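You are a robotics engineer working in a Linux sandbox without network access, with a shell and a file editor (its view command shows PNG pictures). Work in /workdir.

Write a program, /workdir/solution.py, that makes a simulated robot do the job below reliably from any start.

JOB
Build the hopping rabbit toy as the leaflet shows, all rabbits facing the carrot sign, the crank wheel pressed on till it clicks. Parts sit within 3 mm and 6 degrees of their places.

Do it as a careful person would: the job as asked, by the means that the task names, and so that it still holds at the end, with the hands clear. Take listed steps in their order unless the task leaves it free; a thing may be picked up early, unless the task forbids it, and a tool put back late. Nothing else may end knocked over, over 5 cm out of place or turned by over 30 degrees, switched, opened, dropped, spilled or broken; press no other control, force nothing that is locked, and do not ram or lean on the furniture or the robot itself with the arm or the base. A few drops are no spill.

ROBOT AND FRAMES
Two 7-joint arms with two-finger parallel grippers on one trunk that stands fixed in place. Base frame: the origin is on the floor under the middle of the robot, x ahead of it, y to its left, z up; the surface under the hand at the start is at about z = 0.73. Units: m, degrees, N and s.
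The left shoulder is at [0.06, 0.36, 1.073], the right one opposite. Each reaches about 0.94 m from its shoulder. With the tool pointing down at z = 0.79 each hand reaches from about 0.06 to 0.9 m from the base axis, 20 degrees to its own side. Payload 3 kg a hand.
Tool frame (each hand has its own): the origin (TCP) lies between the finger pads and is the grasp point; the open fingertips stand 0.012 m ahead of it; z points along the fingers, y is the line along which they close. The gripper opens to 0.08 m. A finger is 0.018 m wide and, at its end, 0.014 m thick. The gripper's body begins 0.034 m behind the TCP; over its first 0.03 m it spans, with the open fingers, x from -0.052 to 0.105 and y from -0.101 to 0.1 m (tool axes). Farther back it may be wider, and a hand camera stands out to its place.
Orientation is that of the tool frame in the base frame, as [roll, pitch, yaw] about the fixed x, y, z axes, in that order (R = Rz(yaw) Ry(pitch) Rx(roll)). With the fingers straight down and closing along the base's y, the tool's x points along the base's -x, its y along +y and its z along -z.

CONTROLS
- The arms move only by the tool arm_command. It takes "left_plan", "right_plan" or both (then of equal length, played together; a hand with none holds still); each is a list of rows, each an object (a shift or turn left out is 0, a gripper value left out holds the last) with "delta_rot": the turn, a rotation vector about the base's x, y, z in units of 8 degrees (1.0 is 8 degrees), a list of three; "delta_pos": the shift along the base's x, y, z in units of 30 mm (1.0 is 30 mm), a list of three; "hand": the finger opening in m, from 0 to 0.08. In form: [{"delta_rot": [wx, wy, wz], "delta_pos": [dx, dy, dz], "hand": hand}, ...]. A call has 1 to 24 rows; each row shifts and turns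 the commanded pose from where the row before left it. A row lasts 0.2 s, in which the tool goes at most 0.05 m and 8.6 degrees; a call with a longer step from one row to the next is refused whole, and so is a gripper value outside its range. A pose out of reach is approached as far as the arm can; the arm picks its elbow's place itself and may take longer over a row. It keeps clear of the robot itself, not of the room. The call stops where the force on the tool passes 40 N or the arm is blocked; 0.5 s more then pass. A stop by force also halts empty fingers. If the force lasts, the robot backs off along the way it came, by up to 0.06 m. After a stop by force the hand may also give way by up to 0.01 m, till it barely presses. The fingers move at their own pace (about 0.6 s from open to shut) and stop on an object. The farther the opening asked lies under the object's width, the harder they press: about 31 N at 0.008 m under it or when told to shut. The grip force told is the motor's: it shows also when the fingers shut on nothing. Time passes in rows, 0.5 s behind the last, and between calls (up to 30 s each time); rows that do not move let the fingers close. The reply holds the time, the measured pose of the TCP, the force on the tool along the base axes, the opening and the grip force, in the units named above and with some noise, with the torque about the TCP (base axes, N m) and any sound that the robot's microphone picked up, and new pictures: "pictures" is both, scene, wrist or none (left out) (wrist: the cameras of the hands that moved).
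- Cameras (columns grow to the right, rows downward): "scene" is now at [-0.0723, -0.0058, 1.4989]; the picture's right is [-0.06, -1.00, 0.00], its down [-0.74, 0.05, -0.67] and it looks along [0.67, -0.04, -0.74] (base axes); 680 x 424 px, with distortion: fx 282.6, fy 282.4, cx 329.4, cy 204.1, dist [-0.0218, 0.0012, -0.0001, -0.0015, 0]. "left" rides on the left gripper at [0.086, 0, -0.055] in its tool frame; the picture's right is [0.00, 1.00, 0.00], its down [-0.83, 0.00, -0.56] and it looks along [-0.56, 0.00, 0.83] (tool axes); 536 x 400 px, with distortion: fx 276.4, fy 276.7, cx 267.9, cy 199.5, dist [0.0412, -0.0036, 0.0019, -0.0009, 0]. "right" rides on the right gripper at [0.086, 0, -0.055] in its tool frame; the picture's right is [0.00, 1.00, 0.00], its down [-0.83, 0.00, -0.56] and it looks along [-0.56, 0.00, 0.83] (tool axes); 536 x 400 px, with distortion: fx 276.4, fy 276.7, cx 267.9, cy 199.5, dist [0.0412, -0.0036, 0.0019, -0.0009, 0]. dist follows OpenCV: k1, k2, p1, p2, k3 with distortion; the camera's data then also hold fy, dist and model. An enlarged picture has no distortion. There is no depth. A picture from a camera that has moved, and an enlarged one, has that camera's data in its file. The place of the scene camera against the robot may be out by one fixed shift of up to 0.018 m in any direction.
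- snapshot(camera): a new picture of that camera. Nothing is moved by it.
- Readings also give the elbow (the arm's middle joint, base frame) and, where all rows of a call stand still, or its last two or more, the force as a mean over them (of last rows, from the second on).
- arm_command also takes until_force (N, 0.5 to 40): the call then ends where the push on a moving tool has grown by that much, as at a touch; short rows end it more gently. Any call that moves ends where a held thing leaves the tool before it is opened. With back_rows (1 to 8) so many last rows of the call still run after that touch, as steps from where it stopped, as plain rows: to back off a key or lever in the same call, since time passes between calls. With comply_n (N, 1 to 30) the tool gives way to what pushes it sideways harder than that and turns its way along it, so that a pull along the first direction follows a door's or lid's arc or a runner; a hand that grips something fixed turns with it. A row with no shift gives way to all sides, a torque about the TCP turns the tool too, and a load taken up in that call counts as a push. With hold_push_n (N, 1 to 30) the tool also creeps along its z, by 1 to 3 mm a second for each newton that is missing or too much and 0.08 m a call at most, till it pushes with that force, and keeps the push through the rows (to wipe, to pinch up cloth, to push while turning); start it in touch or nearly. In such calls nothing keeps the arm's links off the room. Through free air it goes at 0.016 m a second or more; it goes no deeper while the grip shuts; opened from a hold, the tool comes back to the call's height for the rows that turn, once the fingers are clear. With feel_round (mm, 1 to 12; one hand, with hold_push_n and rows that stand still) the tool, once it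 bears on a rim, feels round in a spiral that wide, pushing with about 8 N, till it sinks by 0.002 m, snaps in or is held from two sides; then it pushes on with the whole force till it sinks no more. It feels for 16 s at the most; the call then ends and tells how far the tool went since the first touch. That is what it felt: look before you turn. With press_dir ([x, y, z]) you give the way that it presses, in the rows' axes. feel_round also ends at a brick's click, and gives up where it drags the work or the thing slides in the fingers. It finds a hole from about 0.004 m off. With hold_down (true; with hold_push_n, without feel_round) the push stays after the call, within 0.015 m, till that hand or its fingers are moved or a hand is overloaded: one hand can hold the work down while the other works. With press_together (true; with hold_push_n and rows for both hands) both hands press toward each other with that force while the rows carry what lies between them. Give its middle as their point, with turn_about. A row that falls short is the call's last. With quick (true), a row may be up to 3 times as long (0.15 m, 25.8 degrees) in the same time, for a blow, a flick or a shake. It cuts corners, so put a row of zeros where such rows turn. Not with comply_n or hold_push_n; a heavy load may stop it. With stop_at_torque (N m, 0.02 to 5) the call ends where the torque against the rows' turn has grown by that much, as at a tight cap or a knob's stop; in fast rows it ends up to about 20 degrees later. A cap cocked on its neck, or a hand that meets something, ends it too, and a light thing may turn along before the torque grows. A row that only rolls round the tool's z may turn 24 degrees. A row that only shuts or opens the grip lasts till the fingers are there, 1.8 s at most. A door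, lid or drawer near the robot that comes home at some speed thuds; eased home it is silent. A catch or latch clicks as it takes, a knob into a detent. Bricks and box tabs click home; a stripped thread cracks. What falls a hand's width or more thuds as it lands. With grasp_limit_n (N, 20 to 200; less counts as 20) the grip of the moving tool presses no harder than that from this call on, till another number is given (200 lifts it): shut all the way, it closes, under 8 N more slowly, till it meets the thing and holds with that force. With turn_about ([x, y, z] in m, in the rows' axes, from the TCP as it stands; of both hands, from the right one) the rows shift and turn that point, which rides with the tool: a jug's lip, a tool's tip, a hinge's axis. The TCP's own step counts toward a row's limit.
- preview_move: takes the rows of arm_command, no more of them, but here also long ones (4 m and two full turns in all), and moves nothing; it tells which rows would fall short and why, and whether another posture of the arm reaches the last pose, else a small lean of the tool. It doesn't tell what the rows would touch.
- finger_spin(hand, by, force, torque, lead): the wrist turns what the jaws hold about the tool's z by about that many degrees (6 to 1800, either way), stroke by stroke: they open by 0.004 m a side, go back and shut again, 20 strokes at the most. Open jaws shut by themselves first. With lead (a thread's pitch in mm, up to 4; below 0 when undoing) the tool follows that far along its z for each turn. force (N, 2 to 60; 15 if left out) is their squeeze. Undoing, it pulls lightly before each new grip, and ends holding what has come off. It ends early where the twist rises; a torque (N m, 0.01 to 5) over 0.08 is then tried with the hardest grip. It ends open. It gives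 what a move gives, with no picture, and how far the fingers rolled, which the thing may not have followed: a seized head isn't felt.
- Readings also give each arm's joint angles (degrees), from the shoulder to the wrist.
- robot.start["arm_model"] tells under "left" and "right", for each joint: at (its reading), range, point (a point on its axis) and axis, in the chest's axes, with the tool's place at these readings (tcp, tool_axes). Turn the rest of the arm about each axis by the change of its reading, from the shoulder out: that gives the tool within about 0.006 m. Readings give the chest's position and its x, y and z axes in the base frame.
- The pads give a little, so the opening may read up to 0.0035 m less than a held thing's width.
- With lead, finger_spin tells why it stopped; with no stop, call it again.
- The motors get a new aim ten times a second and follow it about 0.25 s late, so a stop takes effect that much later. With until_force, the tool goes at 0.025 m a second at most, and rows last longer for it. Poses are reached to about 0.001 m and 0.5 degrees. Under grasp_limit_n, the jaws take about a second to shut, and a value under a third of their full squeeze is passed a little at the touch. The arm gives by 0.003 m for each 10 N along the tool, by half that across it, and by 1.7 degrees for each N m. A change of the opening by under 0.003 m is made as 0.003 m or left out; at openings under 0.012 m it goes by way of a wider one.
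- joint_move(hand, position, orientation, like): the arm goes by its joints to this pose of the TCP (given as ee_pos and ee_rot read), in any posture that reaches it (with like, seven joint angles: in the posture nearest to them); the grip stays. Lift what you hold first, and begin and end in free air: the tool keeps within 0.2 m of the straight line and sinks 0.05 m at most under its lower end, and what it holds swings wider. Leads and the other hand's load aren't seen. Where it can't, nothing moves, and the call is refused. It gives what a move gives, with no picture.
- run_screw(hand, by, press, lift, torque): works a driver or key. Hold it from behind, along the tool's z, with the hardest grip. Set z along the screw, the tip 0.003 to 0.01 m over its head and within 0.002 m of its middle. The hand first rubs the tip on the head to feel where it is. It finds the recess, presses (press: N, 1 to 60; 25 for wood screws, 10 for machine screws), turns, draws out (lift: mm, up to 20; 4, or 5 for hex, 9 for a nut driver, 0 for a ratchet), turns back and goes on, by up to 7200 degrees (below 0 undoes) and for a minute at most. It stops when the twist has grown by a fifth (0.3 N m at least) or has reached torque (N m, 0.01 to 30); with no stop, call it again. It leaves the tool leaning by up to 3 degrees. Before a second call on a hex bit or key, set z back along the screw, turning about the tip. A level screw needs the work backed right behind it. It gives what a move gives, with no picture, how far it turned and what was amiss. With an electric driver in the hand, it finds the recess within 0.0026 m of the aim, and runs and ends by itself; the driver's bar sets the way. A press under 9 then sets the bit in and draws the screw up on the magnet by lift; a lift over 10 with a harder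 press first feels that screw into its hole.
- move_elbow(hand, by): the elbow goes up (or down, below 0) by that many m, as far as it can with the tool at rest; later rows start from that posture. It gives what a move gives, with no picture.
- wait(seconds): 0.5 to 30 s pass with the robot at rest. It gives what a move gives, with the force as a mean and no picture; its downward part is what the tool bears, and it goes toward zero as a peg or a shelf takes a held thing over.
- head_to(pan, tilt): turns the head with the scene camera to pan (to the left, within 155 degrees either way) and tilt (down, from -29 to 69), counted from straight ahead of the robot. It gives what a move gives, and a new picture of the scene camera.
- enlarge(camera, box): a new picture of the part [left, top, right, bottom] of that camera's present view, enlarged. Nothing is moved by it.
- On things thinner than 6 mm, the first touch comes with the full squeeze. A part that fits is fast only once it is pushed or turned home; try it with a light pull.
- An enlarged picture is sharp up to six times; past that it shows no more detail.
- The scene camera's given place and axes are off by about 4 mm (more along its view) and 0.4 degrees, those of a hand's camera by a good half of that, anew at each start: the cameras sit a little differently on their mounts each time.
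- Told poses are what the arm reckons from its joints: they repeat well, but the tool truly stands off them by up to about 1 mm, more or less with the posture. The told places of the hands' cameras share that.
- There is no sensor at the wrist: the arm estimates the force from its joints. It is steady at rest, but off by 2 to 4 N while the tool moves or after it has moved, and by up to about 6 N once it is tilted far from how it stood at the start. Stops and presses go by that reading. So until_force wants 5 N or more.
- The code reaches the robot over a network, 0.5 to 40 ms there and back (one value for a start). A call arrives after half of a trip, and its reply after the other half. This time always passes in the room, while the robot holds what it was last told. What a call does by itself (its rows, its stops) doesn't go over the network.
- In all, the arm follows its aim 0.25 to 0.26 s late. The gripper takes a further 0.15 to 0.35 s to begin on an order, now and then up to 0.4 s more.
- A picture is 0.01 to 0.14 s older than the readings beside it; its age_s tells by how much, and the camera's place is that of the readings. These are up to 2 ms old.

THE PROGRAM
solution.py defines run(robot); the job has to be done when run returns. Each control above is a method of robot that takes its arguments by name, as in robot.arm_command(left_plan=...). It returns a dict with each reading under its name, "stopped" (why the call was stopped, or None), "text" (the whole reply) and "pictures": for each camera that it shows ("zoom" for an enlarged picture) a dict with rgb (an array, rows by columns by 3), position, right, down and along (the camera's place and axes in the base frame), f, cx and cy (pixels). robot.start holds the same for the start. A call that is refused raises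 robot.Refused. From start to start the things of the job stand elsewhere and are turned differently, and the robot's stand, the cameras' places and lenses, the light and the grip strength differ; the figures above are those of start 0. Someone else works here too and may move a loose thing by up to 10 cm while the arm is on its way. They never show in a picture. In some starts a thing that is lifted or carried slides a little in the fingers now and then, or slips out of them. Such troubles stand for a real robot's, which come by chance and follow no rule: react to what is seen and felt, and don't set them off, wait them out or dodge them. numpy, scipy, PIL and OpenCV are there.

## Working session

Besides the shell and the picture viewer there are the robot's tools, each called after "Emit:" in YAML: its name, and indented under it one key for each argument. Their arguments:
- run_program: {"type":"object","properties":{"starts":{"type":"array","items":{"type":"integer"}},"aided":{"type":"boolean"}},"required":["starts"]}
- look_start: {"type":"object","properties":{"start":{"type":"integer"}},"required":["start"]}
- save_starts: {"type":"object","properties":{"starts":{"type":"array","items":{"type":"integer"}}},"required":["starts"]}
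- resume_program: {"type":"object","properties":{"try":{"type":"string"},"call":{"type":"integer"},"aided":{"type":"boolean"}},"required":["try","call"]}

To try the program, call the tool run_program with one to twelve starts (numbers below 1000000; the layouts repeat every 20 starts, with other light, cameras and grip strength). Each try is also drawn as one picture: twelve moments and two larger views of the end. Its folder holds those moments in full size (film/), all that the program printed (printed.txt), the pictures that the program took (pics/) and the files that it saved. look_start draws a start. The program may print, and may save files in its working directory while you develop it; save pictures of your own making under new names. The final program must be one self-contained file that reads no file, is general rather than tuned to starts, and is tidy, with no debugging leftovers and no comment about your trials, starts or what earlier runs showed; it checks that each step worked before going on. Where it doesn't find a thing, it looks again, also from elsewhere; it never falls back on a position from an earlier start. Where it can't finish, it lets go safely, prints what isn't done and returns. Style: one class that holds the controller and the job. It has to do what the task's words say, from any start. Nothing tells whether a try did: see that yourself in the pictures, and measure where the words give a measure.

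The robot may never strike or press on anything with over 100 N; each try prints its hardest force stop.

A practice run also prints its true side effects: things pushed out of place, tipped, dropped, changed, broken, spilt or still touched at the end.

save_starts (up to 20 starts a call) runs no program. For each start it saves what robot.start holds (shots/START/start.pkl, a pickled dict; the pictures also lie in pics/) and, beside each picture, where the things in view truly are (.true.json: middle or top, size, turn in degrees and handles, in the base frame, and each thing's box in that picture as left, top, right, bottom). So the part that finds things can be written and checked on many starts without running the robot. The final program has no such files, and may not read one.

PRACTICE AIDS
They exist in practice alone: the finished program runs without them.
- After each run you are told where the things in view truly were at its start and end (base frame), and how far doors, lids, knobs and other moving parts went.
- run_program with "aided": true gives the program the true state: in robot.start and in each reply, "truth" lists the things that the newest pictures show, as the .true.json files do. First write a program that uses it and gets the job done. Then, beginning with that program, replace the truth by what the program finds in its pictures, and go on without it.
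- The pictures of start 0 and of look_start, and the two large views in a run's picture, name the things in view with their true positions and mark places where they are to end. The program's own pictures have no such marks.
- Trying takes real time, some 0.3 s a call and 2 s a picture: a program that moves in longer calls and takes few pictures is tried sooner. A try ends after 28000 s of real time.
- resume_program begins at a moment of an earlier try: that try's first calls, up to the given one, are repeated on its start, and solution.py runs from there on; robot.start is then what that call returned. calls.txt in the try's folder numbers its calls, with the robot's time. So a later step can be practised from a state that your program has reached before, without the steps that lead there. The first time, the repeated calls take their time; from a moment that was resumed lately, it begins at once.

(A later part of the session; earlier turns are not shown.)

```bash
cd /workdir && cat src/10_geom.py src/20_kit.py
```

```text
"""Builds the hopping rabbit toy.

Every part is known by its shape. Its pose is found by fitting the shape's edges to
the cameras' pictures, in its holder, in the fingers and on the toy.

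Lengths are in mm and angles in degrees. A pose is a 4 x 4 matrix. The axes of the mat,
the toy and each upright part are: x away from the reader, y to the left, z up.
"""
from collections import namedtuple
from contextlib import suppress
from itertools import islice, product

import cv2
import numpy as np
from numpy.linalg import inv as inverse
from scipy.ndimage import gaussian_filter1d
from scipy.spatial.transform import Rotation


# ---------------------------------------------------------------- poses

def shift(x=0.0, y=0.0, z=0.0):
    pose = np.eye(4)
    pose[:3, 3] = x, y, z
    return pose


def turn(x=0.0, y=0.0, z=0.0):
    """The turn by this rotation vector."""
    pose = np.eye(4)
    pose[:3, :3] = Rotation.from_rotvec([x, y, z], degrees=True).as_matrix()
    return pose


def step(six):
    return shift(*six[:3]) @ turn(*six[3:])


def rotation_vector(matrix):
    return Rotation.from_matrix(matrix[:3, :3]).as_rotvec(degrees=True)


def offset(pose, origin):
    """Shift and turn of a pose in the axes of another, as six numbers."""
    relative = inverse(origin) @ pose
    return np.r_[relative[:3, 3], rotation_vector(relative)]


def carry(pose, points):
    return points @ pose[:3, :3].T + pose[:3, 3]


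def unit(vectors):
    return vectors / np.maximum(np.linalg.norm(vectors, axis=-1, keepdims=True), 1e-9)


def heading(pose):
    return np.degrees(np.arctan2(pose[1, 0] - pose[0, 1], pose[0, 0] + pose[1, 1]))


def tilt(pose):
    return np.degrees(np.arccos(np.clip(pose[2, 2], -1, 1)))


def levelled(pose):
    return shift(*pose[:3, 3]) @ turn(z=heading(pose))


def squared(pose):
    """The pose, made exactly upright if it nearly is."""
    return levelled(pose) if tilt(pose) < 4 else pose


def raised(pose, height):
    return shift(z=height) @ pose


def aimed(yaw, lean=0.0):
    """A tool that points down, leaning away from its camera, which at yaw 0 is on the robot's side."""
    return turn(z=yaw) @ turn(y=-lean) @ np.diag([-1.0, 1.0, -1.0, 1.0])


def backed(tool, way):
    """The tool moved up in the plane of its pads."""
    return shift(*way * unit([0, 0, 1] - tool[2, 1] * tool[:3, 1])) @ tool


def rows_between(start, goal, pace, angle):
    """Even rows of an arm's plan, none longer than the pace or the angle."""
    way, spin = goal[:3, 3] - start[:3, 3], rotation_vector(goal @ inverse(start))
    count = int(max(1, np.ceil(np.linalg.norm(way) / pace), np.ceil(np.linalg.norm(spin) / angle)))
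    return [{"delta_pos": list(way / count / 30), "delta_rot": list(spin / count / 8)}] * count


# ---------------------------------------------------------------- shapes

Prism = namedtuple("Prism", "rings low high frame taper centre radius")
Shape = namedtuple("Shape", "prisms ends normals sharp corners")

ALONG_Z = np.eye(4)
ALONG_Y = np.array([[-1.0, 0, 0, 0], [0, 0, 1, 0], [0, 1, 0, 0], [0, 0, 0, 1]])
ALONG_X = np.array([[0.0, 0, 1, 0], [1, 0, 0, 0], [0, 1, 0, 0], [0, 0, 0, 1]])


def rectangle(width, height, u=0.0, v=0.0):
    return np.array([[-1, -1], [1, -1], [1, 1], [-1, 1]]) * [width / 2, height / 2] + [u, v]


def circle(radius, u=0.0, v=0.0, sides=32):
    angles = np.arange(sides) * 2 * np.pi / sides
    return radius * np.c_[np.cos(angles), np.sin(angles)] + [u, v]


def rounded(width, height, radius):
    arcs = np.radians(np.arange(4)[:, None] * 90 + 180 + np.linspace(0, 90, 5))
    middles = rectangle(width - 2 * radius, height - 2 * radius)[:, None]
    return (middles + radius * np.stack([np.cos(arcs), np.sin(arcs)], -1)).reshape(-1, 2)


def mirrored(right_half):
    half = np.array(right_half, float)
    return np.vstack([half, half[half[:, 0] > 0][::-1] * [-1, 1]])


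def prism(outline, low, high, frame=ALONG_Z, holes=(), taper=(1.0, 1.0)):
    """An anticlockwise outline drawn out from low to high along the frame's z."""
    outline = np.array(outline, float)
    middle = (outline.min(0) + outline.max(0)) / 2
    radius = np.hypot(np.linalg.norm(outline - middle, axis=1).max(), (high - low) / 2)
    centre = carry(frame, np.r_[middle, (low + high) / 2])
    return Prism([outline] + [hole[::-1] for hole in holes], low, high, frame, taper, centre, radius)


def block(x, y, z):
    return prism(rectangle(x[1] - x[0], y[1] - y[0], np.mean(x), np.mean(y)), *z)


def prism_edges(body):
    """Each edge as its ends, the normals of its two faces, and whether it is a crease."""
    edges = []
    up = np.array([0.0, 0.0, 1.0])
    for index, ring in enumerate(body.rings):
        middle = ring.mean(0)
        low, high = (np.c_[middle + (ring - middle) * (1 if index else scale), np.full(len(ring), z)]
                     for scale, z in zip(body.taper, (body.low, body.high)))
        sides = unit(np.cross(np.roll(low, -1, 0) - low, high - low))
        for i, side in enumerate(sides):
            j = (i + 1) % len(ring)
            edges.append((low[i], low[j], -up, -up if index else side, True))
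            edges.append((high[i], high[j], up, up if index else side, True))
            if index == 0:
                edges.append((low[i], high[i], sides[i - 1], side, sides[i - 1] @ side < 0.87))
    spin = body.frame[:3, :3]
    return [(carry(body.frame, np.array([a, b])), np.array([spin @ m, spin @ n]), crease)
            for a, b, m, n, crease in edges]


def shape(*prisms, lines=None):
    """Prisms as one rigid thing; with lines, these stand for its edges."""
    if lines is None:
        edges = [edge for body in prisms for edge in prism_edges(body)]
    else:
        edges = [(np.array(line, float), np.zeros((2, 3)), True) for line in lines]
    ends, normals, sharp = (np.array(column) for column in zip(*edges))
    return Shape(prisms, ends, normals, sharp, np.unique(ends.reshape(-1, 3).round(2), axis=0))


def joined(*placed):
    """The (shape, pose) pairs as one shape."""
    prisms = [body._replace(frame=pose @ body.frame, centre=carry(pose, body.centre))
              for thing, pose in placed for body in thing.prisms]
    return Shape(prisms, np.vstack([carry(pose, thing.ends) for thing, pose in placed]),
                 np.vstack([thing.normals @ pose[:3, :3].T for thing, pose in placed]),
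                 np.concatenate([thing.sharp for thing, _ in placed]),
                 np.vstack([carry(pose, thing.corners) for thing, pose in placed]))


def hidden_by(body, points, eye):
    """Which of the points the prism hides from the eye (all in the prism's frame)."""
    ray = eye - points
    rise = np.where(np.abs(ray[:, 2]) < 1e-9, 1e-9, ray[:, 2])
    caps = np.sort((np.array([[body.low], [body.high]]) - points[:, 2]) / rise, axis=0)
    enter, leave = np.maximum(caps[0], 0.3 / np.linalg.norm(ray, axis=1)), np.minimum(caps[1], 1.0)
    start = (points + ray * enter[:, None])[:, None, :2]
    run = (ray * (leave - enter)[:, None])[:, None, :2] + [1e-5, 1.7e-5]
    middle = body.rings[0].mean(0)
    rings = [middle + (body.rings[0] - middle) * min(body.taper)] + body.rings[1:]
    corner = np.vstack(rings)
    side = np.vstack([np.roll(ring, -1, 0) for ring in rings]) - corner
    gap = corner - start
    cross = run[..., 0] * side[:, 1] - run[..., 1] * side[:, 0]
    cross = np.where(np.abs(cross) < 1e-12, 1e-12, cross)
    on_ray = (gap[..., 0] * side[:, 1] - gap[..., 1] * side[:, 0]) / cross
    on_side = (gap[..., 0] * run[..., 1] - gap[..., 1] * run[..., 0]) / cross
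    crossing = (on_ray > 0) & (on_side >= 0) & (on_side < 1)
    return (leave > enter) & ((crossing & (on_ray < 1)).any(1) | (crossing.sum(1) % 2 == 1))


def in_sight(points, eye, scene):
    """Which points the eye, or each its own eye, sees past the scene's (shape, pose) pairs."""
    seen = np.ones(len(points), bool)
    eye = np.broadcast_to(eye, points.shape)
    ray, reach = unit(points - eye), np.linalg.norm(points - eye, axis=1)
    for thing, pose in scene:
        for body in thing.prisms:
            centre = carry(pose, body.centre) - eye
            aside = centre - ray * np.clip((ray * centre).sum(1), 0, reach)[:, None]
            near = seen & ((aside * aside).sum(1) < body.radius ** 2)
            if near.any():
                back = inverse(pose @ body.frame)
                seen[near] = ~hidden_by(body, carry(back, points[near]), carry(back, eye[near]))
    return seen


def inside(points, scene):
    return ~in_sight(points, points + 0.2, scene)


def collide(one, other):
    """Whether an edge of either scene runs into a solid of the other."""
    for edges, solids in ((one, other), (other, one)):
        ends = np.vstack([carry(pose, thing.ends) for thing, pose in edges])
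        if not in_sight(ends[:, 0], ends[:, 1], solids).all():
            return True
    return False


def resting(thing, pose, height):
    """The pose, moved up or down till the thing's lowest corner is at this height."""
    return raised(pose, height - carry(pose, thing.corners)[:, 2].min())


def steady(thing, pose):
    """Whether the thing, turned like this, is broad enough not to topple."""
    size = np.ptp(carry(pose, thing.corners), axis=0)
    return size[2] < 1.3 * size[:2].min()


def bounding_ball(thing):
    middle = (thing.corners.min(0) + thing.corners.max(0)) / 2
    return middle, np.linalg.norm(thing.corners - middle, axis=1).max()


def filling(thing, count):
    """Points spread through the thing."""
    points = np.random.default_rng(0).uniform(thing.corners.min(0), thing.corners.max(0), (40 * count, 3))
    return points[inside(points, [(thing, np.eye(4))])][:count]


# ---------------------------------------------------------------- the kit

WALL_Y = 100.0
CAM_Y = (66.0, 12.0, -42.0)
CARROT_Y = -82.0
CAM_RADIUS = 20.0
CAM_CENTRES = ((0.0, -7.0), (6.06, 3.5), (-6.06, 3.5))

PLINTH = shape(prism(rounded(100, 250, 6), 0, 18, holes=[rectangle(44.5, 5.5, 0, y) for y in (WALL_Y, -WALL_Y)]))
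WALL = shape(prism(mirrored([
    (19.5, 0), (22, 3.5), (22, 11), (40, 11), (40, 51), (29, 93), (23, 93), (23, 104.5), (20.5, 108),
    (13.5, 108), (11, 104.5), (11, 93), (7.8, 93), (4.35, 89), (4.35, 45)]), -2.5, 2.5, ALONG_Y))
SHAFT = shape(
    prism(circle(4), -126.4, -124, ALONG_Y, taper=(0.62, 1)),
    prism(circle(4), -124, 111, ALONG_Y),
    prism(circle(4), 111, 112, ALONG_Y, taper=(1, 0.74)),
    prism(circle(8), 88, 94.1, ALONG_Y),
    prism(circle(8), 94.1, 96.4, ALONG_Y, taper=(1, 0.74)),
    prism(circle(8), -94.1, -88, ALONG_Y),
    prism(circle(8), -96.4, -94.1, ALONG_Y, taper=(0.74, 1)),
    *[prism(circle(CAM_RADIUS, -x, z), y - 7.2, y + 7.2, ALONG_Y) for y, (x, z) in zip(CAM_Y, CAM_CENTRES)])
CRANK = shape(
    prism(circle(22, sides=48), -0.8, 0, ALONG_Y, holes=[circle(4.8)], taper=(1, 0.962)),
    prism(circle(22, sides=48), -16.3, -0.8, ALONG_Y),
    prism(circle(22, sides=48), -17.1, -16.3, ALONG_Y, taper=(0.962, 1)),
    prism(circle(5, 0, -14), -39, -17.1, ALONG_Y))
DECK = shape(prism(rounded(58, 228, 4.3), 0, 10, holes=(
    [rectangle(12.6, 5.6, x, y) for x in (17, -17) for y in (WALL_Y, -WALL_Y)]
    + [rectangle(16.4, 16.4, 0, y) for y in CAM_Y] + [rectangle(5.4, 10.4, 0, CARROT_Y)])))
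GUIDE = shape(
    prism(rectangle(16, 16), 0, 2.5, taper=(13 / 16, 1)),
    prism(rectangle(16, 16), 2.5, 14),
    prism(rectangle(22, 22), 14, 26, holes=[rectangle(11.4, 11.4)]))
RABBIT = shape(
    prism(rectangle(8, 8), 0, 1.6, taper=(0.63, 1)),
    prism(rectangle(8, 8), 1.6, 70),
    prism([(-15.5, 62), (9.5, 62), (12.1, 63.4), (15.6, 66.4), (19, 65.5), (22.3, 66.8), (23.8, 70.1),
           (22.6, 73.6), (19, 74.9), (18.2, 80.5), (13.8, 85.7), (8.1, 88.8), (-1.6, 89.2), (-2.5, 94.3),
           (0.8, 100.6), (2.9, 107.6), (2.8, 112.1), (0.1, 113.7), (-3.2, 110.5), (-6.3, 105.1), (-8, 111.4),
           (-10.4, 114.3), (-13.1, 111.3), (-13.8, 104.6), (-12.9, 96.2), (-17.7, 94.6), (-21.5, 90.9),
           (-22.7, 86.9), (-21, 82.7), (-16.9, 80.2), (-12.4, 79.8), (-13.1, 74.1), (-11.4, 68.4),
           (-15.6, 67.8), (-17.9, 66.5), (-18, 63.6)], -2.5, 2.5, ALONG_X))
CARROT = shape(prism(mirrored([
    (3.5, 0), (4.8, 2.5), (4.8, 13), (6.5, 13), (10.5, 43), (8, 51), (4, 51), (11, 69), (4, 64), (0, 74)]), -2.5, 2.5, ALONG_X))
MAT = shape(block((-160, 160), (-350, 350), (-20, 0)))
HOLDERS = shape(
    *[block((48, 92), (y + side - 3, y + side + 3), (0, 14)) for y in (190, 245) for side in (5.9, -5.9)],
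    *[prism(rectangle(22.8, 22.8, -70, y), 0, 26, holes=[rectangle(8.8, 8.8, -70, y)]) for y in (170, 242, 314)],
    *[prism(rectangle(31, 31, -70, y), 0, 8, holes=[rectangle(17, 17, -70, y)]) for y in (-185, -240, -295)],
    *[block((-56, -34), (y - 4, y + 4), (0, 26)) for y in (104, -104)],
    *[block((x - 3.1, x + 3.1), (y - 4, y + 4), (26, 34)) for x in (-52.8, -37.2) for y in (104, -104)],
    *[block((x - 3, x + 3), (-302, -278), (0, 14)) for x in (64.1, 75.9)],
    *[block((-151, -93), (y - 5, y + 5), (0, 10)) for y in (62, -62)],
    *[block((x - 3, x + 3), (-207.5, -189.5), (0, 6)) for x in (51, 89)])

BOARD = joined((MAT, np.eye(4)), (HOLDERS, np.eye(4)))
TABLE_Z = -20.0
TABLE = shape(block((-300, 500), (-900, 900), (-60, TABLE_Z)))
LEAFLET = shape(block((195, 400), (-400, 400), (TABLE_Z, 260)))

# A grip is the usual way to take an upright part; a pinch is a pair of faces to take it by from any side.
Grip = namedtuple("Grip", "side point yaw leans")
Pinch = namedtuple("Pinch", "point yaw width")
# within: how well it must be lined up along x and y; sunk: how deep it stands in its holder;
# twins: turns about z that leave it the same; rests: turns after which it may lie on a flat top.
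Kind = namedtuple("Kind", "shape form width within sunk twins rests grips pinches")
WALLS = Kind(WALL, "flat", 5, (0.6, 0.15), 14, (0, 180), [(90, 0, 0), (0, 90, 0), (0, 0, 0)],
             [Grip("left", (-17, 0, 79), 0, (0, 15)), Grip("right", (-17, 0, 79), 0, (0, 35))],
             [Pinch((0, 0, 100), 90, 46), Pinch((-17, 0, 79), 0, 5), Pinch((-30, 0, 45), 0, 5)])
SHAFTS = Kind(SHAFT, "round", 8, (0.6, 0.6), 8, (0,), [(0, roll, 0) for roll in (0, 90, 180, 270)],
              [Grip("left", (0, 39, 0), -90, (0, 0)), Grip("right", (0, -65, 0), 90, (0, 0))],
              [Pinch((0, y, 0), 90, 8) for y in (39, -15, -65)])
CRANKS = Kind(CRANK, "round", 43, None, 0, (0,), [(0, 0, 0), (-90, 0, 0), (125, 0, 0)],
              [Grip("right", (0, -11, -4), -90, (-15, -15))], [Pinch((0, -8.5, 0), 90, 43)])
DECKS = Kind(DECK, "solid", 58, (0.6, 0.15), 0, (0,), [(0, 0, 0), (0, 180, 0), (0, 90, 0)],
             [Grip("left", (0, 22, 5), -90, (0, 0)), Grip("right", (0, -22, 5), 90, (0, 0))],
             [Pinch((0, y, 5), 90, 58) for y in (22, -22)])
GUIDES = Kind(GUIDE, "solid", 22, (0.4, 0.4), 8, (0, 90, 180, 270), [(0, 0, 0), (0, 90, 0), (180, 0, 0)],
              [Grip(side, (0, 0, 24), 0, (0, 30)) for side in ("right", "left")], [Pinch((0, 0, z), 0, 22) for z in (21, 26)])
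RABBITS = Kind(RABBIT, "flat", 5, (0.4, 0.4), 26, (0,), [(0, 90, 0), (0, -90, 0), (100, 0, 0), (-100, 0, 0)],
               [Grip("left", (0, -2, 83), -90, (15, 45))],
               [Pinch((0, -5.4, 106), 0, 16.7), Pinch((0, -2, 83), 90, 5), Pinch((0, 0, 45), 0, 8)])
CARROTS = Kind(CARROT, "flat", 5, (0.15, 0.6), 14, (0, 180), [(0, 90, 0), (85, 0, 0), (0, 0, 0)],
               [Grip("right", (0, 0, 44), 90, (30, 40))], [Pinch((0, 0, 43), 0, 21), Pinch((0, 0, 44), 90, 5)])

# home: on the mat; seat: on the plinth; depth: how far it goes into its parent.
Part = namedtuple("Part", "kind home seat parent depth")
PARTS = {
    "right wall": Part(WALLS, (70, 190, 0), (0, -WALL_Y, 7), "plinth", 11),
    "left wall": Part(WALLS, (70, 245, 0), (0, WALL_Y, 7), "plinth", 11),
    "cam shaft": Part(SHAFTS, (-45, 0, 30), (0, 0, 56), "plinth", 52),
    "crank wheel": Part(CRANKS, (70, -189.5, 22), (0, -112, 56), "cam shaft", 14),
    "deck": Part(DECKS, (-122, 0, 10), (0, 0, 100), "plinth", 15),
    "left guide": Part(GUIDES, (-70, -185, 0), (0, CAM_Y[0], 96), "deck", 14),
    "middle guide": Part(GUIDES, (-70, -240, 0), (0, CAM_Y[1], 96), "deck", 14),
    "right guide": Part(GUIDES, (-70, -295, 0), (0, CAM_Y[2], 96), "deck", 14),
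    "yellow rabbit": Part(RABBITS, (-70, 314, 0), (0, CAM_Y[2], 69), "right guide", 53),
    "pink rabbit": Part(RABBITS, (-70, 242, 0), (0, CAM_Y[1], 69), "middle guide", 53),
    "white rabbit": Part(RABBITS, (-70, 170, 0), (0, CAM_Y[0], 69), "left guide", 53),
    "carrot sign": Part(CARROTS, (70, -290, 0), (0, CARROT_Y, 97), "deck", 13),
}
SHAPES = {"mat": BOARD, "plinth": PLINTH, **{name: part.kind.shape for name, part in PARTS.items()}}
HOMES = {"mat": (0, 0, 0), "plinth": (60, 0, 0), **{name: part.home for name, part in PARTS.items()}}
KIT = joined((MAT, np.eye(4)), *[(SHAPES[name], shift(*HOMES[name])) for name in ("plinth", *PARTS)])


# ---------------------------------------------------------------- the hand

GROOVE = 3.7
HAND = shape(block((-24, 24), (-102, 102), (-100, -33)), block((-53, -24), (-19, 19), (-80, -37)),
             block((24, 92), (-19, 19), (-88, -63)),
             prism([(-73, -64), (-92, -51), (-112, -75), (-92, -89)], -19, 19, ALONG_Y),
             prism(circle(50, sides=8), -280, -100))
WRIST = shape(block((-55, 55), (-55, 55), (-55, 55)))
HAND_UNDERSIDE = np.array(
    [(x, y, -34) for x in (-22, 22) for y in range(-100, 101, 25)]
    + [(x, y, z) for x, z in ((-52, -38), (74, -64), (92, -52), (111, -75)) for y in (-18, 18)], float)


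def fingers(gap):
    side_view = np.array([(0, 10.7), (0, -5.8), (7.5, -5.8), (8, -36), (36, -36), (16, -5), (15.5, 10.7)])
    finger = shape(prism(side_view + [gap / 2, 0], -10, 10, ALONG_X))
    return joined((finger, np.eye(4)), (finger, turn(z=180)))


def pad_edges(gap):
    """The edges of the black pads that the hand's camera sees best."""
    one = np.array([[(9, 9.75, -5.24), (9, 9.75, 9.96)], [(9, 1, 9.96), (9, 9.5, 9.96)],
                    [(-8.8, 1, -5.24), (-8.8, 6, -5.24)]]) + [0, gap / 2, 0]
    return shape(lines=np.vstack([one, one * [1, -1, 1]]))


def cube(centre, half):
    return centre + half * (np.indices((2, 2, 2)).reshape(3, -1).T * 2 - 1)
```

```bash
cd /workdir && cat src/30_vision.py
```

```text
# ---------------------------------------------------------------- pictures

View = namedtuple("View", "image camera focal centre dist scene")
Fit = namedtuple("Fit", "pose match")
# How far a thing may be off: the spread of its shifts and turns, the spans from which its edges are
# drawn in, and the shift and the turn within a plane over which it is sought if it is not there.
Leeway = namedtuple("Leeway", "spread spans reach angle plane", defaults=(0, 0, ALONG_Z))
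PLAUSIBLE, FOUND, SURE = 0.35, 0.6, 0.85


def told_camera(picture):
    camera = shift(*np.multiply(picture["position"], 1000))
    axes = np.stack([picture["right"], picture["down"], picture["along"]], 1)
    camera[:3, :3] = Rotation.from_matrix(axes).as_matrix()
    return camera


def as_view(picture, camera, scene=()):
    focal = np.array([picture["f"], picture.get("fy", picture["f"])])
    centre = np.array([picture["cx"], picture["cy"]]) - 0.5
    return View(picture["rgb"].astype(np.float32), camera, focal, centre, picture.get("dist", np.zeros(5)), scene)


def project(view, points):
    """Pixel coordinates and depths of points given in the base frame."""
    local = (points - view.camera[:3, 3]) @ view.camera[:3, :3]
    depth = np.maximum(local[..., 2], 1e-3)
    x, y = np.clip(local[..., 0] / depth, -5, 5), np.clip(local[..., 1] / depth, -5, 5)
    k1, k2, p1, p2, k3 = view.dist
    r = np.minimum(x * x + y * y, 4)
    bulge = 1 + r * (k1 + r * (k2 + r * k3))
    bent = np.stack([x * bulge + 2 * p1 * x * y + p2 * (r + 2 * x * x),
                     y * bulge + p1 * (r + 2 * y * y) + 2 * p2 * x * y], -1)
    return bent * view.focal + view.centre, local[..., 2]


def in_frame(view, pixels, margin):
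    height, width = view.image.shape[:2]
    return ((pixels > margin) & (pixels < np.array([width, height]) - 1 - margin)).all(-1)


def box_around(view, points, margin=16, least=0.2):
    """The part of the picture to enlarge for these points, or None if that gains nothing."""
    size = np.array(view.image.shape[1::-1])
    pixels = project(view, points)[0]
    low, high = np.maximum(pixels.min(0) - margin, 0), np.minimum(pixels.max(0) + margin, size)
    share = max(((high - low) / size).max(), least)
    if share > 0.85 or (high <= low).any():
        return None
    corner = np.clip((low + high - share * size) / 2, 0, size - share * size)
    return [int(value) for value in np.r_[corner, corner + share * size]]


def sample(image, pixels):
    flat = pixels.reshape(len(pixels), -1, 2).astype(np.float32)
    values = cv2.remap(image, flat, None, cv2.INTER_LINEAR, borderMode=cv2.BORDER_REPLICATE)
    return values.reshape(*pixels.shape[:-1], -1)


def colour_at(view, points):
    return sample(view.image, project(view, points)[0])


def edge_points(thing, pose, view, others=(), spacing=7.0):
    """Points on the thing's visible edges (in its frame), and the edges' normals in the picture."""
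    eye = view.camera[:3, 3]
    sight = unit(carry(inverse(pose), eye) - thing.ends.mean(1))
    facing = np.einsum("efk,ek->ef", thing.normals, sight)
    front = facing >= 0
    drawn = (front[:, 0] != front[:, 1]) | (thing.sharp & (facing.min(1) >= 0))
    ends = thing.ends[drawn]
    pixels, depth = project(view, carry(pose, ends))
    length = np.linalg.norm(pixels[:, 1] - pixels[:, 0], axis=1) * (depth.max(1) > 10)
    total = np.r_[0, np.cumsum(np.minimum(length, 4000))]
    marks = np.arange(spacing / 2, total[-1], spacing)
    edge = np.searchsorted(total, marks) - 1
    part = (marks - total[edge]) / np.diff(total)[edge]
    run = ends[edge, 1] - ends[edge, 0]
    points = ends[edge, 0] + run * part[:, None]
    pixels, depth = project(view, carry(pose, points))
    keep = in_frame(view, pixels, 4) & (depth > 20)
    keep[keep] = in_sight(carry(pose, points[keep]), eye, [(thing, pose), *others, *view.scene])
    tangent = unit(project(view, carry(pose, points[keep] + 0.05 * unit(run[keep])))[0] - pixels[keep])
    return points[keep], tangent[:, ::-1] * [1, -1]


def edges_near(view, pixels, normals, span):
    """Along each normal the four best steps in colour: their distances and strengths."""
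    across = np.arange(-span - 3, span + 3.1, 0.5)
    along = np.linspace(-3, 3, 5)
    tangents = normals[:, ::-1] * [-1, 1]
    grid = (pixels[:, None, None] + across[:, None, None] * normals[:, None, None]
            + along[:, None] * tangents[:, None, None])
    slope = gaussian_filter1d(sample(view.image, grid).mean(2), 1.6, axis=1, order=1)
    strength = 2 * np.linalg.norm(slope, axis=2)
    before, here, after = strength[:, :-2], strength[:, 1:-1], strength[:, 2:]
    peaks = np.where((here > before) & (here >= after) & (here > 2.5), here, 0)
    place = across[1:-1] + 0.25 * (before - after) / np.minimum(before - 2 * here + after, -1e-6)
    best = np.argsort(-peaks / (1 + (across[1:-1] / span) ** 2), axis=1)[:, :4]
    return np.take_along_axis(place, best, 1), np.take_along_axis(peaks, best, 1)


def pixel_slopes(view, pose, points, normals):
    """How far the points move along their normals for a small shift and turn of the pose."""
    to_camera = inverse(view.camera) @ pose
    local = carry(to_camera, points)
    flat = normals * view.focal / local[:, 2:]
    push = np.c_[flat, -(flat * local[:, :2]).sum(1) / local[:, 2]] @ to_camera[:3, :3]
    return np.c_[push, np.radians(np.cross(points, push))]


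def best_change(slopes, place, trust, reach, stiffness, away):
    """The small change of pose that puts most points on an edge, out of many starting guesses."""
    likely = inverse((slopes.T / reach ** 2) @ slopes * 12 / len(reach) + stiffness)
    changes = np.random.default_rng(0).standard_normal((32, 6)) @ np.linalg.cholesky(likely).T
    changes[0] = 0
    products = (slopes[:, :, None] * slopes[:, None]).reshape(-1, 36)
    for share in np.geomspace(0.3, 0.08, 8):
        scale = np.maximum(reach * share, 0.7)
        closeness = 1 / (1 + ((place - (changes @ slopes.T)[..., None]) / scale[:, None]) ** 2)
        pull = trust * closeness ** 2
        weight = pull.max(2) / (4 * scale ** 2)
        target = place[np.arange(len(place)), pull.argmax(2)]
        score = (trust * closeness).max(2).sum(1) / 4 - ((changes + away) @ stiffness * (changes + away)).sum(1)
        changes = np.linalg.solve((weight @ products).reshape(-1, 6, 6) + stiffness,
                                  ((weight * target) @ slopes - stiffness @ away)[..., None])[..., 0]
    return changes[score.argmax()]


def fit(thing, guess, views, spread, others=(), spans=(2.5, 0.8), prior=None):
    """Draws the thing's edges onto those in the views, from up to the spans away.

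    The spread tells how far the pose may be from the prior, in the prior's shifts and turns.
    """
    prior = guess if prior is None else prior
    pose, match = guess, 0.0
    stiffness = np.diag(np.asarray(spread, float) ** -2.0)
    for span in spans:
        rows = []
        for view in views:
            points, normals = edge_points(thing, pose, view, others)
            if len(points):
                pixels, depth = project(view, carry(pose, points))
                reach = float(np.clip(span * view.focal[0] / np.median(depth), 2, 30))
                place, strength = edges_near(view, pixels, normals, reach)
                rows.append((pixel_slopes(view, pose, points, normals), place, strength, np.full(len(points), reach)))
        if not rows:
            return Fit(guess, 0.0)
        slopes, place, strength, reach = (np.concatenate(column) for column in zip(*rows))
        change = best_change(slopes, place, strength / (strength + 6), reach, stiffness, offset(pose, prior))
        pose = pose @ step(change)
        miss = np.abs(place - (slopes @ change)[:, None])
        match = ((miss < 1.2) & (strength > 0)).any(1).sum() / (len(miss) + 5)
    return Fit(pose, match)


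def edge_field(image):
    """Per pixel, the edge's normal as a doubled angle, of length 1 where the edge is plain."""
    light = cv2.GaussianBlur(np.sqrt(image + 10), (0, 0), 0.8)
    across, down = (cv2.Sobel(light, cv2.CV_32F, *order, scale=1 / 8) for order in ((1, 0), (0, 1)))
    parts = np.dstack([(across ** 2 - down ** 2).sum(2), (2 * across * down).sum(2), (across ** 2 + down ** 2).sum(2)])
    parts = cv2.GaussianBlur(parts, (0, 0), 0.8)
    return cv2.GaussianBlur(parts[..., :2] / (parts[..., 2:] + 0.15), (0, 0), 0.8)


def coarse(view, point, grain):
    """The view scaled down till a pixel covers about the grain at this point."""
    size = np.array(view.image.shape[1::-1])
    small = (size * min(np.linalg.norm(point - view.camera[:3, 3]) / grain / view.focal[0], 1)).round().astype(int)
    return view._replace(image=cv2.resize(view.image, tuple(small), interpolation=cv2.INTER_AREA),
                         focal=view.focal * small / size, centre=(view.centre + 0.5) * small / size - 0.5)


def search(thing, guesses, view, reach, others=(), count=3, grain=1.0, plane=np.eye(4)):
    """The poses whose edges best meet the picture's, from the guesses shifted along the plane's x and y.

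    The grain is the size of the smallest detail to go by.
    """
    centre = carry(guesses[0], thing.corners.mean(0))
    view = coarse(view, centre, grain)
    field = np.pad(edge_field(view.image), ((1, 1), (1, 1), (0, 0)))
    pitch = 2.0 * np.linalg.norm(centre - view.camera[:3, 3]) / view.focal[0]
    line = np.arange(-(reach // pitch), reach // pitch + 1) * pitch
    shifts = np.stack(np.meshgrid(line, line), -1).reshape(-1, 2) @ plane[:3, :2].T
    found = []
    for guess in guesses:
        points, normals = edge_points(thing, guess, view, others, spacing=2.0)
        if len(points) < 12:
            continue
        some = np.unique(np.linspace(0, len(points) - 1, 100).astype(int))
        points, (across, down) = carry(guess, points[some]), normals[some].T
        seen = sample(field, project(view, points + shifts[:, None])[0] + 1)
        score = (seen[..., 0] @ (across ** 2 - down ** 2) + seen[..., 1] @ (2 * across * down)) / (len(points) + 10)
        grid = score.reshape(len(line), -1).astype(np.float32)
        peaks = np.flatnonzero(grid == cv2.dilate(grid, np.ones((5, 5))))
        found += [(score[i], shift(*shifts[i]) @ guess) for i in peaks[np.argsort(-score[peaks])[:count]]]
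    best = []
    for _, pose in sorted(found, key=lambda entry: -entry[0]):
        if len(best) < count and all(apart(thing, pose, other) > 2 * pitch for other in best):
            best.append(pose)
    return best


def apart(thing, one, other):
    """How far the thing's corners are at most between two poses."""
    return np.linalg.norm(carry(one - other, thing.corners), axis=1).max()


def best_fit(thing, guesses, views, spread, others, spans):
    fits = [fit(thing, guess, views, spread, others, spans) for guess in guesses]
    return max(fits, key=lambda found: found.match, default=Fit(None, 0.0))


def find(thing, guess, views, others, leeway):
    """Fits the thing; where it is not plainly at the guess, seeks it in the first view."""
    spread, spans, reach, angle, plane = leeway
    found = fit(thing, guess, views, spread, others, spans)
    if reach and found.match < SURE:
        grain = max(reach / 50, 1.0)
        steps = int(np.radians(angle) * np.abs(thing.corners @ plane[:3, :2]).max() / (3 * grain)) + 1
        guesses = [guess @ turn(*spin * plane[:3, 2]) for spin in np.linspace(-angle, angle, 2 * steps + 1)]
        guesses = search(thing, guesses, views[0], reach, others, grain=grain, plane=guess @ plane)
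        sought = best_fit(thing, guesses, views, spread, others, spans)
        if sought.match > found.match + 0.05:
            return sought
    return found


def find_mat(view, height):
    """The rough pose of the green mat, with the brown plinth on its far half, and how well it agrees."""
    cell, origin = 10.0, np.array([-100.0, -1000.0])
    rows, columns = np.mgrid[:160, :200]
    pixels = project(view, np.dstack([origin[0] + rows * cell, origin[1] + columns * cell, 0 * rows + height]))[0]
    red, green, _ = np.moveaxis(sample(view.image, pixels), 2, 0)
    tint = np.where(in_frame(view, pixels, 0), (green - red) / (green + red + 10), np.nan)
    tint = np.nan_to_num(np.clip((tint - np.nanmedian(tint)) / 0.08 - 1, -1, 1), nan=-0.5).astype(np.float32)
    best = -np.inf, None
    ahead, aside = np.mgrid[-45:46, -45:46] * cell
    for yaw in range(-180, 180, 3):
        x, y = np.moveaxis(np.dstack([ahead, aside]) @ turn(z=yaw)[:2, :2], 2, 0)
        mat, rim = (abs(x) < 160) & (abs(y) < 350), (abs(x) < 200) & (abs(y) < 390)
        plinth = (abs(x - 70) < 50) & (abs(y) < 125)
        pattern = (2.0 * mat - rim - 2.0 * plinth).astype(np.float32)
        score = cv2.matchTemplate(tint, pattern, cv2.TM_CCORR) / rim.sum()
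        place = np.unravel_index(score.argmax(), score.shape)
        if score[place] > best[0]:
            best = score[place], shift(*(origin + (np.array(place) + 45) * cell), height) @ turn(z=yaw)
    return best[::-1]




# ---------------------------------------------------------------- things that lie anywhere

CELL = 1.5


def covered(view, scene, margin=2):
    """The pixels within the margin of the scene's solids."""
    mask = np.zeros(view.image.shape[:2], np.uint8)
    for thing, pose in scene:
        for body in thing.prisms:
            corners = np.array([(*corner, z) for corner in body.rings[0] for z in (body.low, body.high)])
            pixels, depth = project(view, carry(pose @ body.frame, corners))
            if depth.min() > 0:
                cv2.fillConvexPoly(mask, cv2.convexHull(pixels.round().astype(np.int32)), 1)
    return cv2.dilate(mask, np.ones((2 * margin + 1, 2 * margin + 1))) > 0


def overhead(view, mat):
    """The mat and the table beside it, redrawn as if the camera looked straight down; NaN where they are not in sight."""
    eye = carry(inverse(mat), view.camera[:3, 3])
    x, y = np.meshgrid(np.arange(-195, 400, CELL), np.arange(650, -650, -CELL))
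    image = np.where(covered(view, view.scene, 12)[..., None], np.nan, view.image)
    image[[0, -1]] = image[:, [0, -1]] = np.nan
    image = sample(image, project(view, carry(mat, np.dstack([x, y, 0 * x])))[0])
    centre = (eye[:2] - [x[0, 0], y[0, 0]]) * [1, -1] / CELL
    return View(image, mat @ shift(*eye) @ turn(x=180), np.full(2, eye[2] / CELL), centre, np.zeros(5), ())


def oddness(view, mat, parts):
    """An overhead view that is 1 where the colour is not that of what should lie there, below 0 where it is, else 0."""
    view = overhead(view, mat)
    light = np.log(view.image + 10)
    parts = sorted(parts, key=lambda part: -carry(part[1], part[0].corners)[:, 2].max())
    layers = [(covered(view, [part]), -0.4 * (part[0] is PLINTH or part[0] is DECK)) for part in parts]
    layers += [(covered(view, [(HOLDERS, mat)], 1), -0.4), (covered(view, [(MAT, mat @ np.diag([0.98, 0.99, 0, 1]))], 0), -1),
               (~covered(view, [(MAT, mat), (LEAFLET, mat @ np.diag([1, 2, 0, 1]))]), -1)]
    free = np.isfinite(light[..., 0])
    distance, least = np.ones(free.shape), np.zeros(free.shape)
    for area, floor in layers:
        if floor and (area & free).any():
            least[area & free] = floor
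            change = light - np.median(light[area & free], 0)
            tint = np.linalg.norm(change[..., ::2] - change[..., 1:2], axis=2)
            distance[area] = np.fmin(distance, np.maximum(tint, 0.3 * (least == -1) * change.mean(2)))[area]
        free &= ~area
    odd = np.clip((distance - 0.22) / 0.05, least, least < 0)
    return view._replace(image=cv2.medianBlur(odd.astype(np.float32), 5))


def heat(odd, size):
    return cv2.GaussianBlur(np.maximum(odd.image, 0), (0, 0), size / 4)


def odd_spots(odd, scene, size, count=3):
    """The points of the scene that lie behind the largest odd patches."""
    eye, warmth = odd.camera[:3, 3], heat(odd, size)
    peaks = np.argwhere((warmth == cv2.dilate(warmth, np.ones((int(size), int(size))))) & (warmth > 0.04))
    for row, column in peaks[np.argsort(-warmth[tuple(peaks.T)])[:count]]:
        ground = carry(odd.camera, CELL * np.r_[[column, row] - odd.centre, odd.focal[0]])
        ray = eye + (ground - eye) * np.linspace(0.3, 1.2, 300)[:, None]
        yield ray[in_sight(ray, eye, scene).argmin()]


def silhouette_scores(points, spins, centres, odd, grain):
    """How well the points cover the odd pixels, for each spin about each centre."""
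    middle = centres.mean(0)
    pixels = project(odd, points @ spins.inv().as_matrix() + middle)[0] - project(odd, middle)[0]
    cells = (pixels / grain).round().astype(int)
    low, size = cells.min((0, 1)), np.ptp(cells, axis=(0, 1)) + 1
    masks = np.zeros((len(spins), *size), np.float32)
    masks[np.arange(len(spins))[:, None], cells[..., 0] - low[0], cells[..., 1] - low[1]] = 1
    grid = (np.indices(size).reshape(2, -1).T + low) * grain
    patches = sample(cv2.GaussianBlur(odd.image, (0, 0), grain / 3), project(odd, centres)[0][:, None] + grid)[..., 0]
    return masks.reshape(len(spins), -1) @ patches.T


def by_silhouettes(thing, twins, spot, odds, random, count=30):
    """The poses, in front of the spot as the first view sees it, in which the thing best covers the odd pixels."""
    points, radius = filling(thing, 800), bounding_ball(thing)[1]
    middle, back = points.mean(0), odds[0].camera[:3, 3] - spot
    centres = spot + np.outer(random.uniform(-10, 120, 4000), back / back[2]) + random.uniform(-1, 1, (4000, 3)) * (radius / 3 + 5)
    warmth = sum(np.sqrt(sample(heat(odd, radius), project(odd, centres)[0])[:, 0]) for odd in odds)

    def ranked(spins, centres, cells):
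        scores = sum(silhouette_scores(points - middle, spins, centres, odd, radius / cells) for odd in odds)
        return ((scores[i].max(), spins[i], centres[scores[i].argmax()]) for i in np.argsort(-scores.max(1)))

    found, alike = [], Rotation.from_rotvec([(0, 0, twin) for twin in twins], degrees=True)
    for score, spin, centre in ranked(Rotation.random(4000, random), centres[np.argsort(-warmth)[:600]], 15):
        if all((other.inv() * spin * alike).magnitude().min() > 0.35 for _, other, _ in found):
            found.append((score, spin, centre))
        if len(found) == count:
            break
    for angle, way in ((7, 0.08), (4, 0.05), (2, 0.03)):
        found = [next(ranked(Rotation.from_rotvec(random.normal(0, angle, (60, 3)), degrees=True) * spin,
                             centre + random.normal(0, way * radius, (60, 3)), 25)) for _, spin, centre in found]
    found.sort(key=lambda entry: -entry[0])
    return [shift(*centre) @ turn(*spin.as_rotvec(degrees=True)) @ shift(*-middle) for _, spin, centre in found]


def evidence(thing, poses, view, known):
    """For each pose, the share of the thing's edges that the picture shows and that no known thing accounts for."""
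    view = coarse(view, carry(poses[0], thing.corners.mean(0)), 0.4)
    view = view._replace(image=cv2.medianBlur(view.image, 5))
    unclaimed, shares = np.ones(view.image.shape[:2], np.float32), np.zeros(len(poses))
    for other, pose in known:
        for pixel in project(view, carry(pose, edge_points(other, pose, view, known, 3)[0]))[0]:
            cv2.circle(unclaimed, pixel.round().astype(int), 3, 0, -1)
    for index, pose in enumerate(poses):
        points, normals = edge_points(thing, pose, view, known, 4.0)
        if len(points):
            pixels = project(view, carry(pose, points))[0]
            place, strength = edges_near(view, pixels, normals, 3)
            shown = ((np.abs(place[:, 0]) < 1) & (strength[:, 0] > 0)) @ sample(unclaimed, pixels)[:, 0]
            whole = len(edge_points(thing, pose, view._replace(scene=()), (), 4.0)[0])
            shares[index] = shown / (0.7 * len(points) + 0.3 * whole + 15)
    return shares


def likeliest(thing, guesses, views, known):
    """Fits the thing from each rough guess; gives the pose that the views bear out best and that is not within known things."""
    middle, radius = bounding_ball(thing)
    views, points = [coarse(view, carry(guesses[0], middle), max(0.5, radius / 100)) for view in views], filling(thing, 300)
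    poses = [fit(thing, guess, views, (8, 8, 8, 12, 12, 12), known, (6, 3, 1.5, 0.8)).pose for guess in guesses]
    shares = np.prod([evidence(thing, poses, view, known) for view in views], 0) ** (1 / len(views))
    shares *= [1 - inside(carry(raised(pose, 3), points), known).mean() for pose in poses]
    return Fit(poses[shares.argmax()], shares.max())
```

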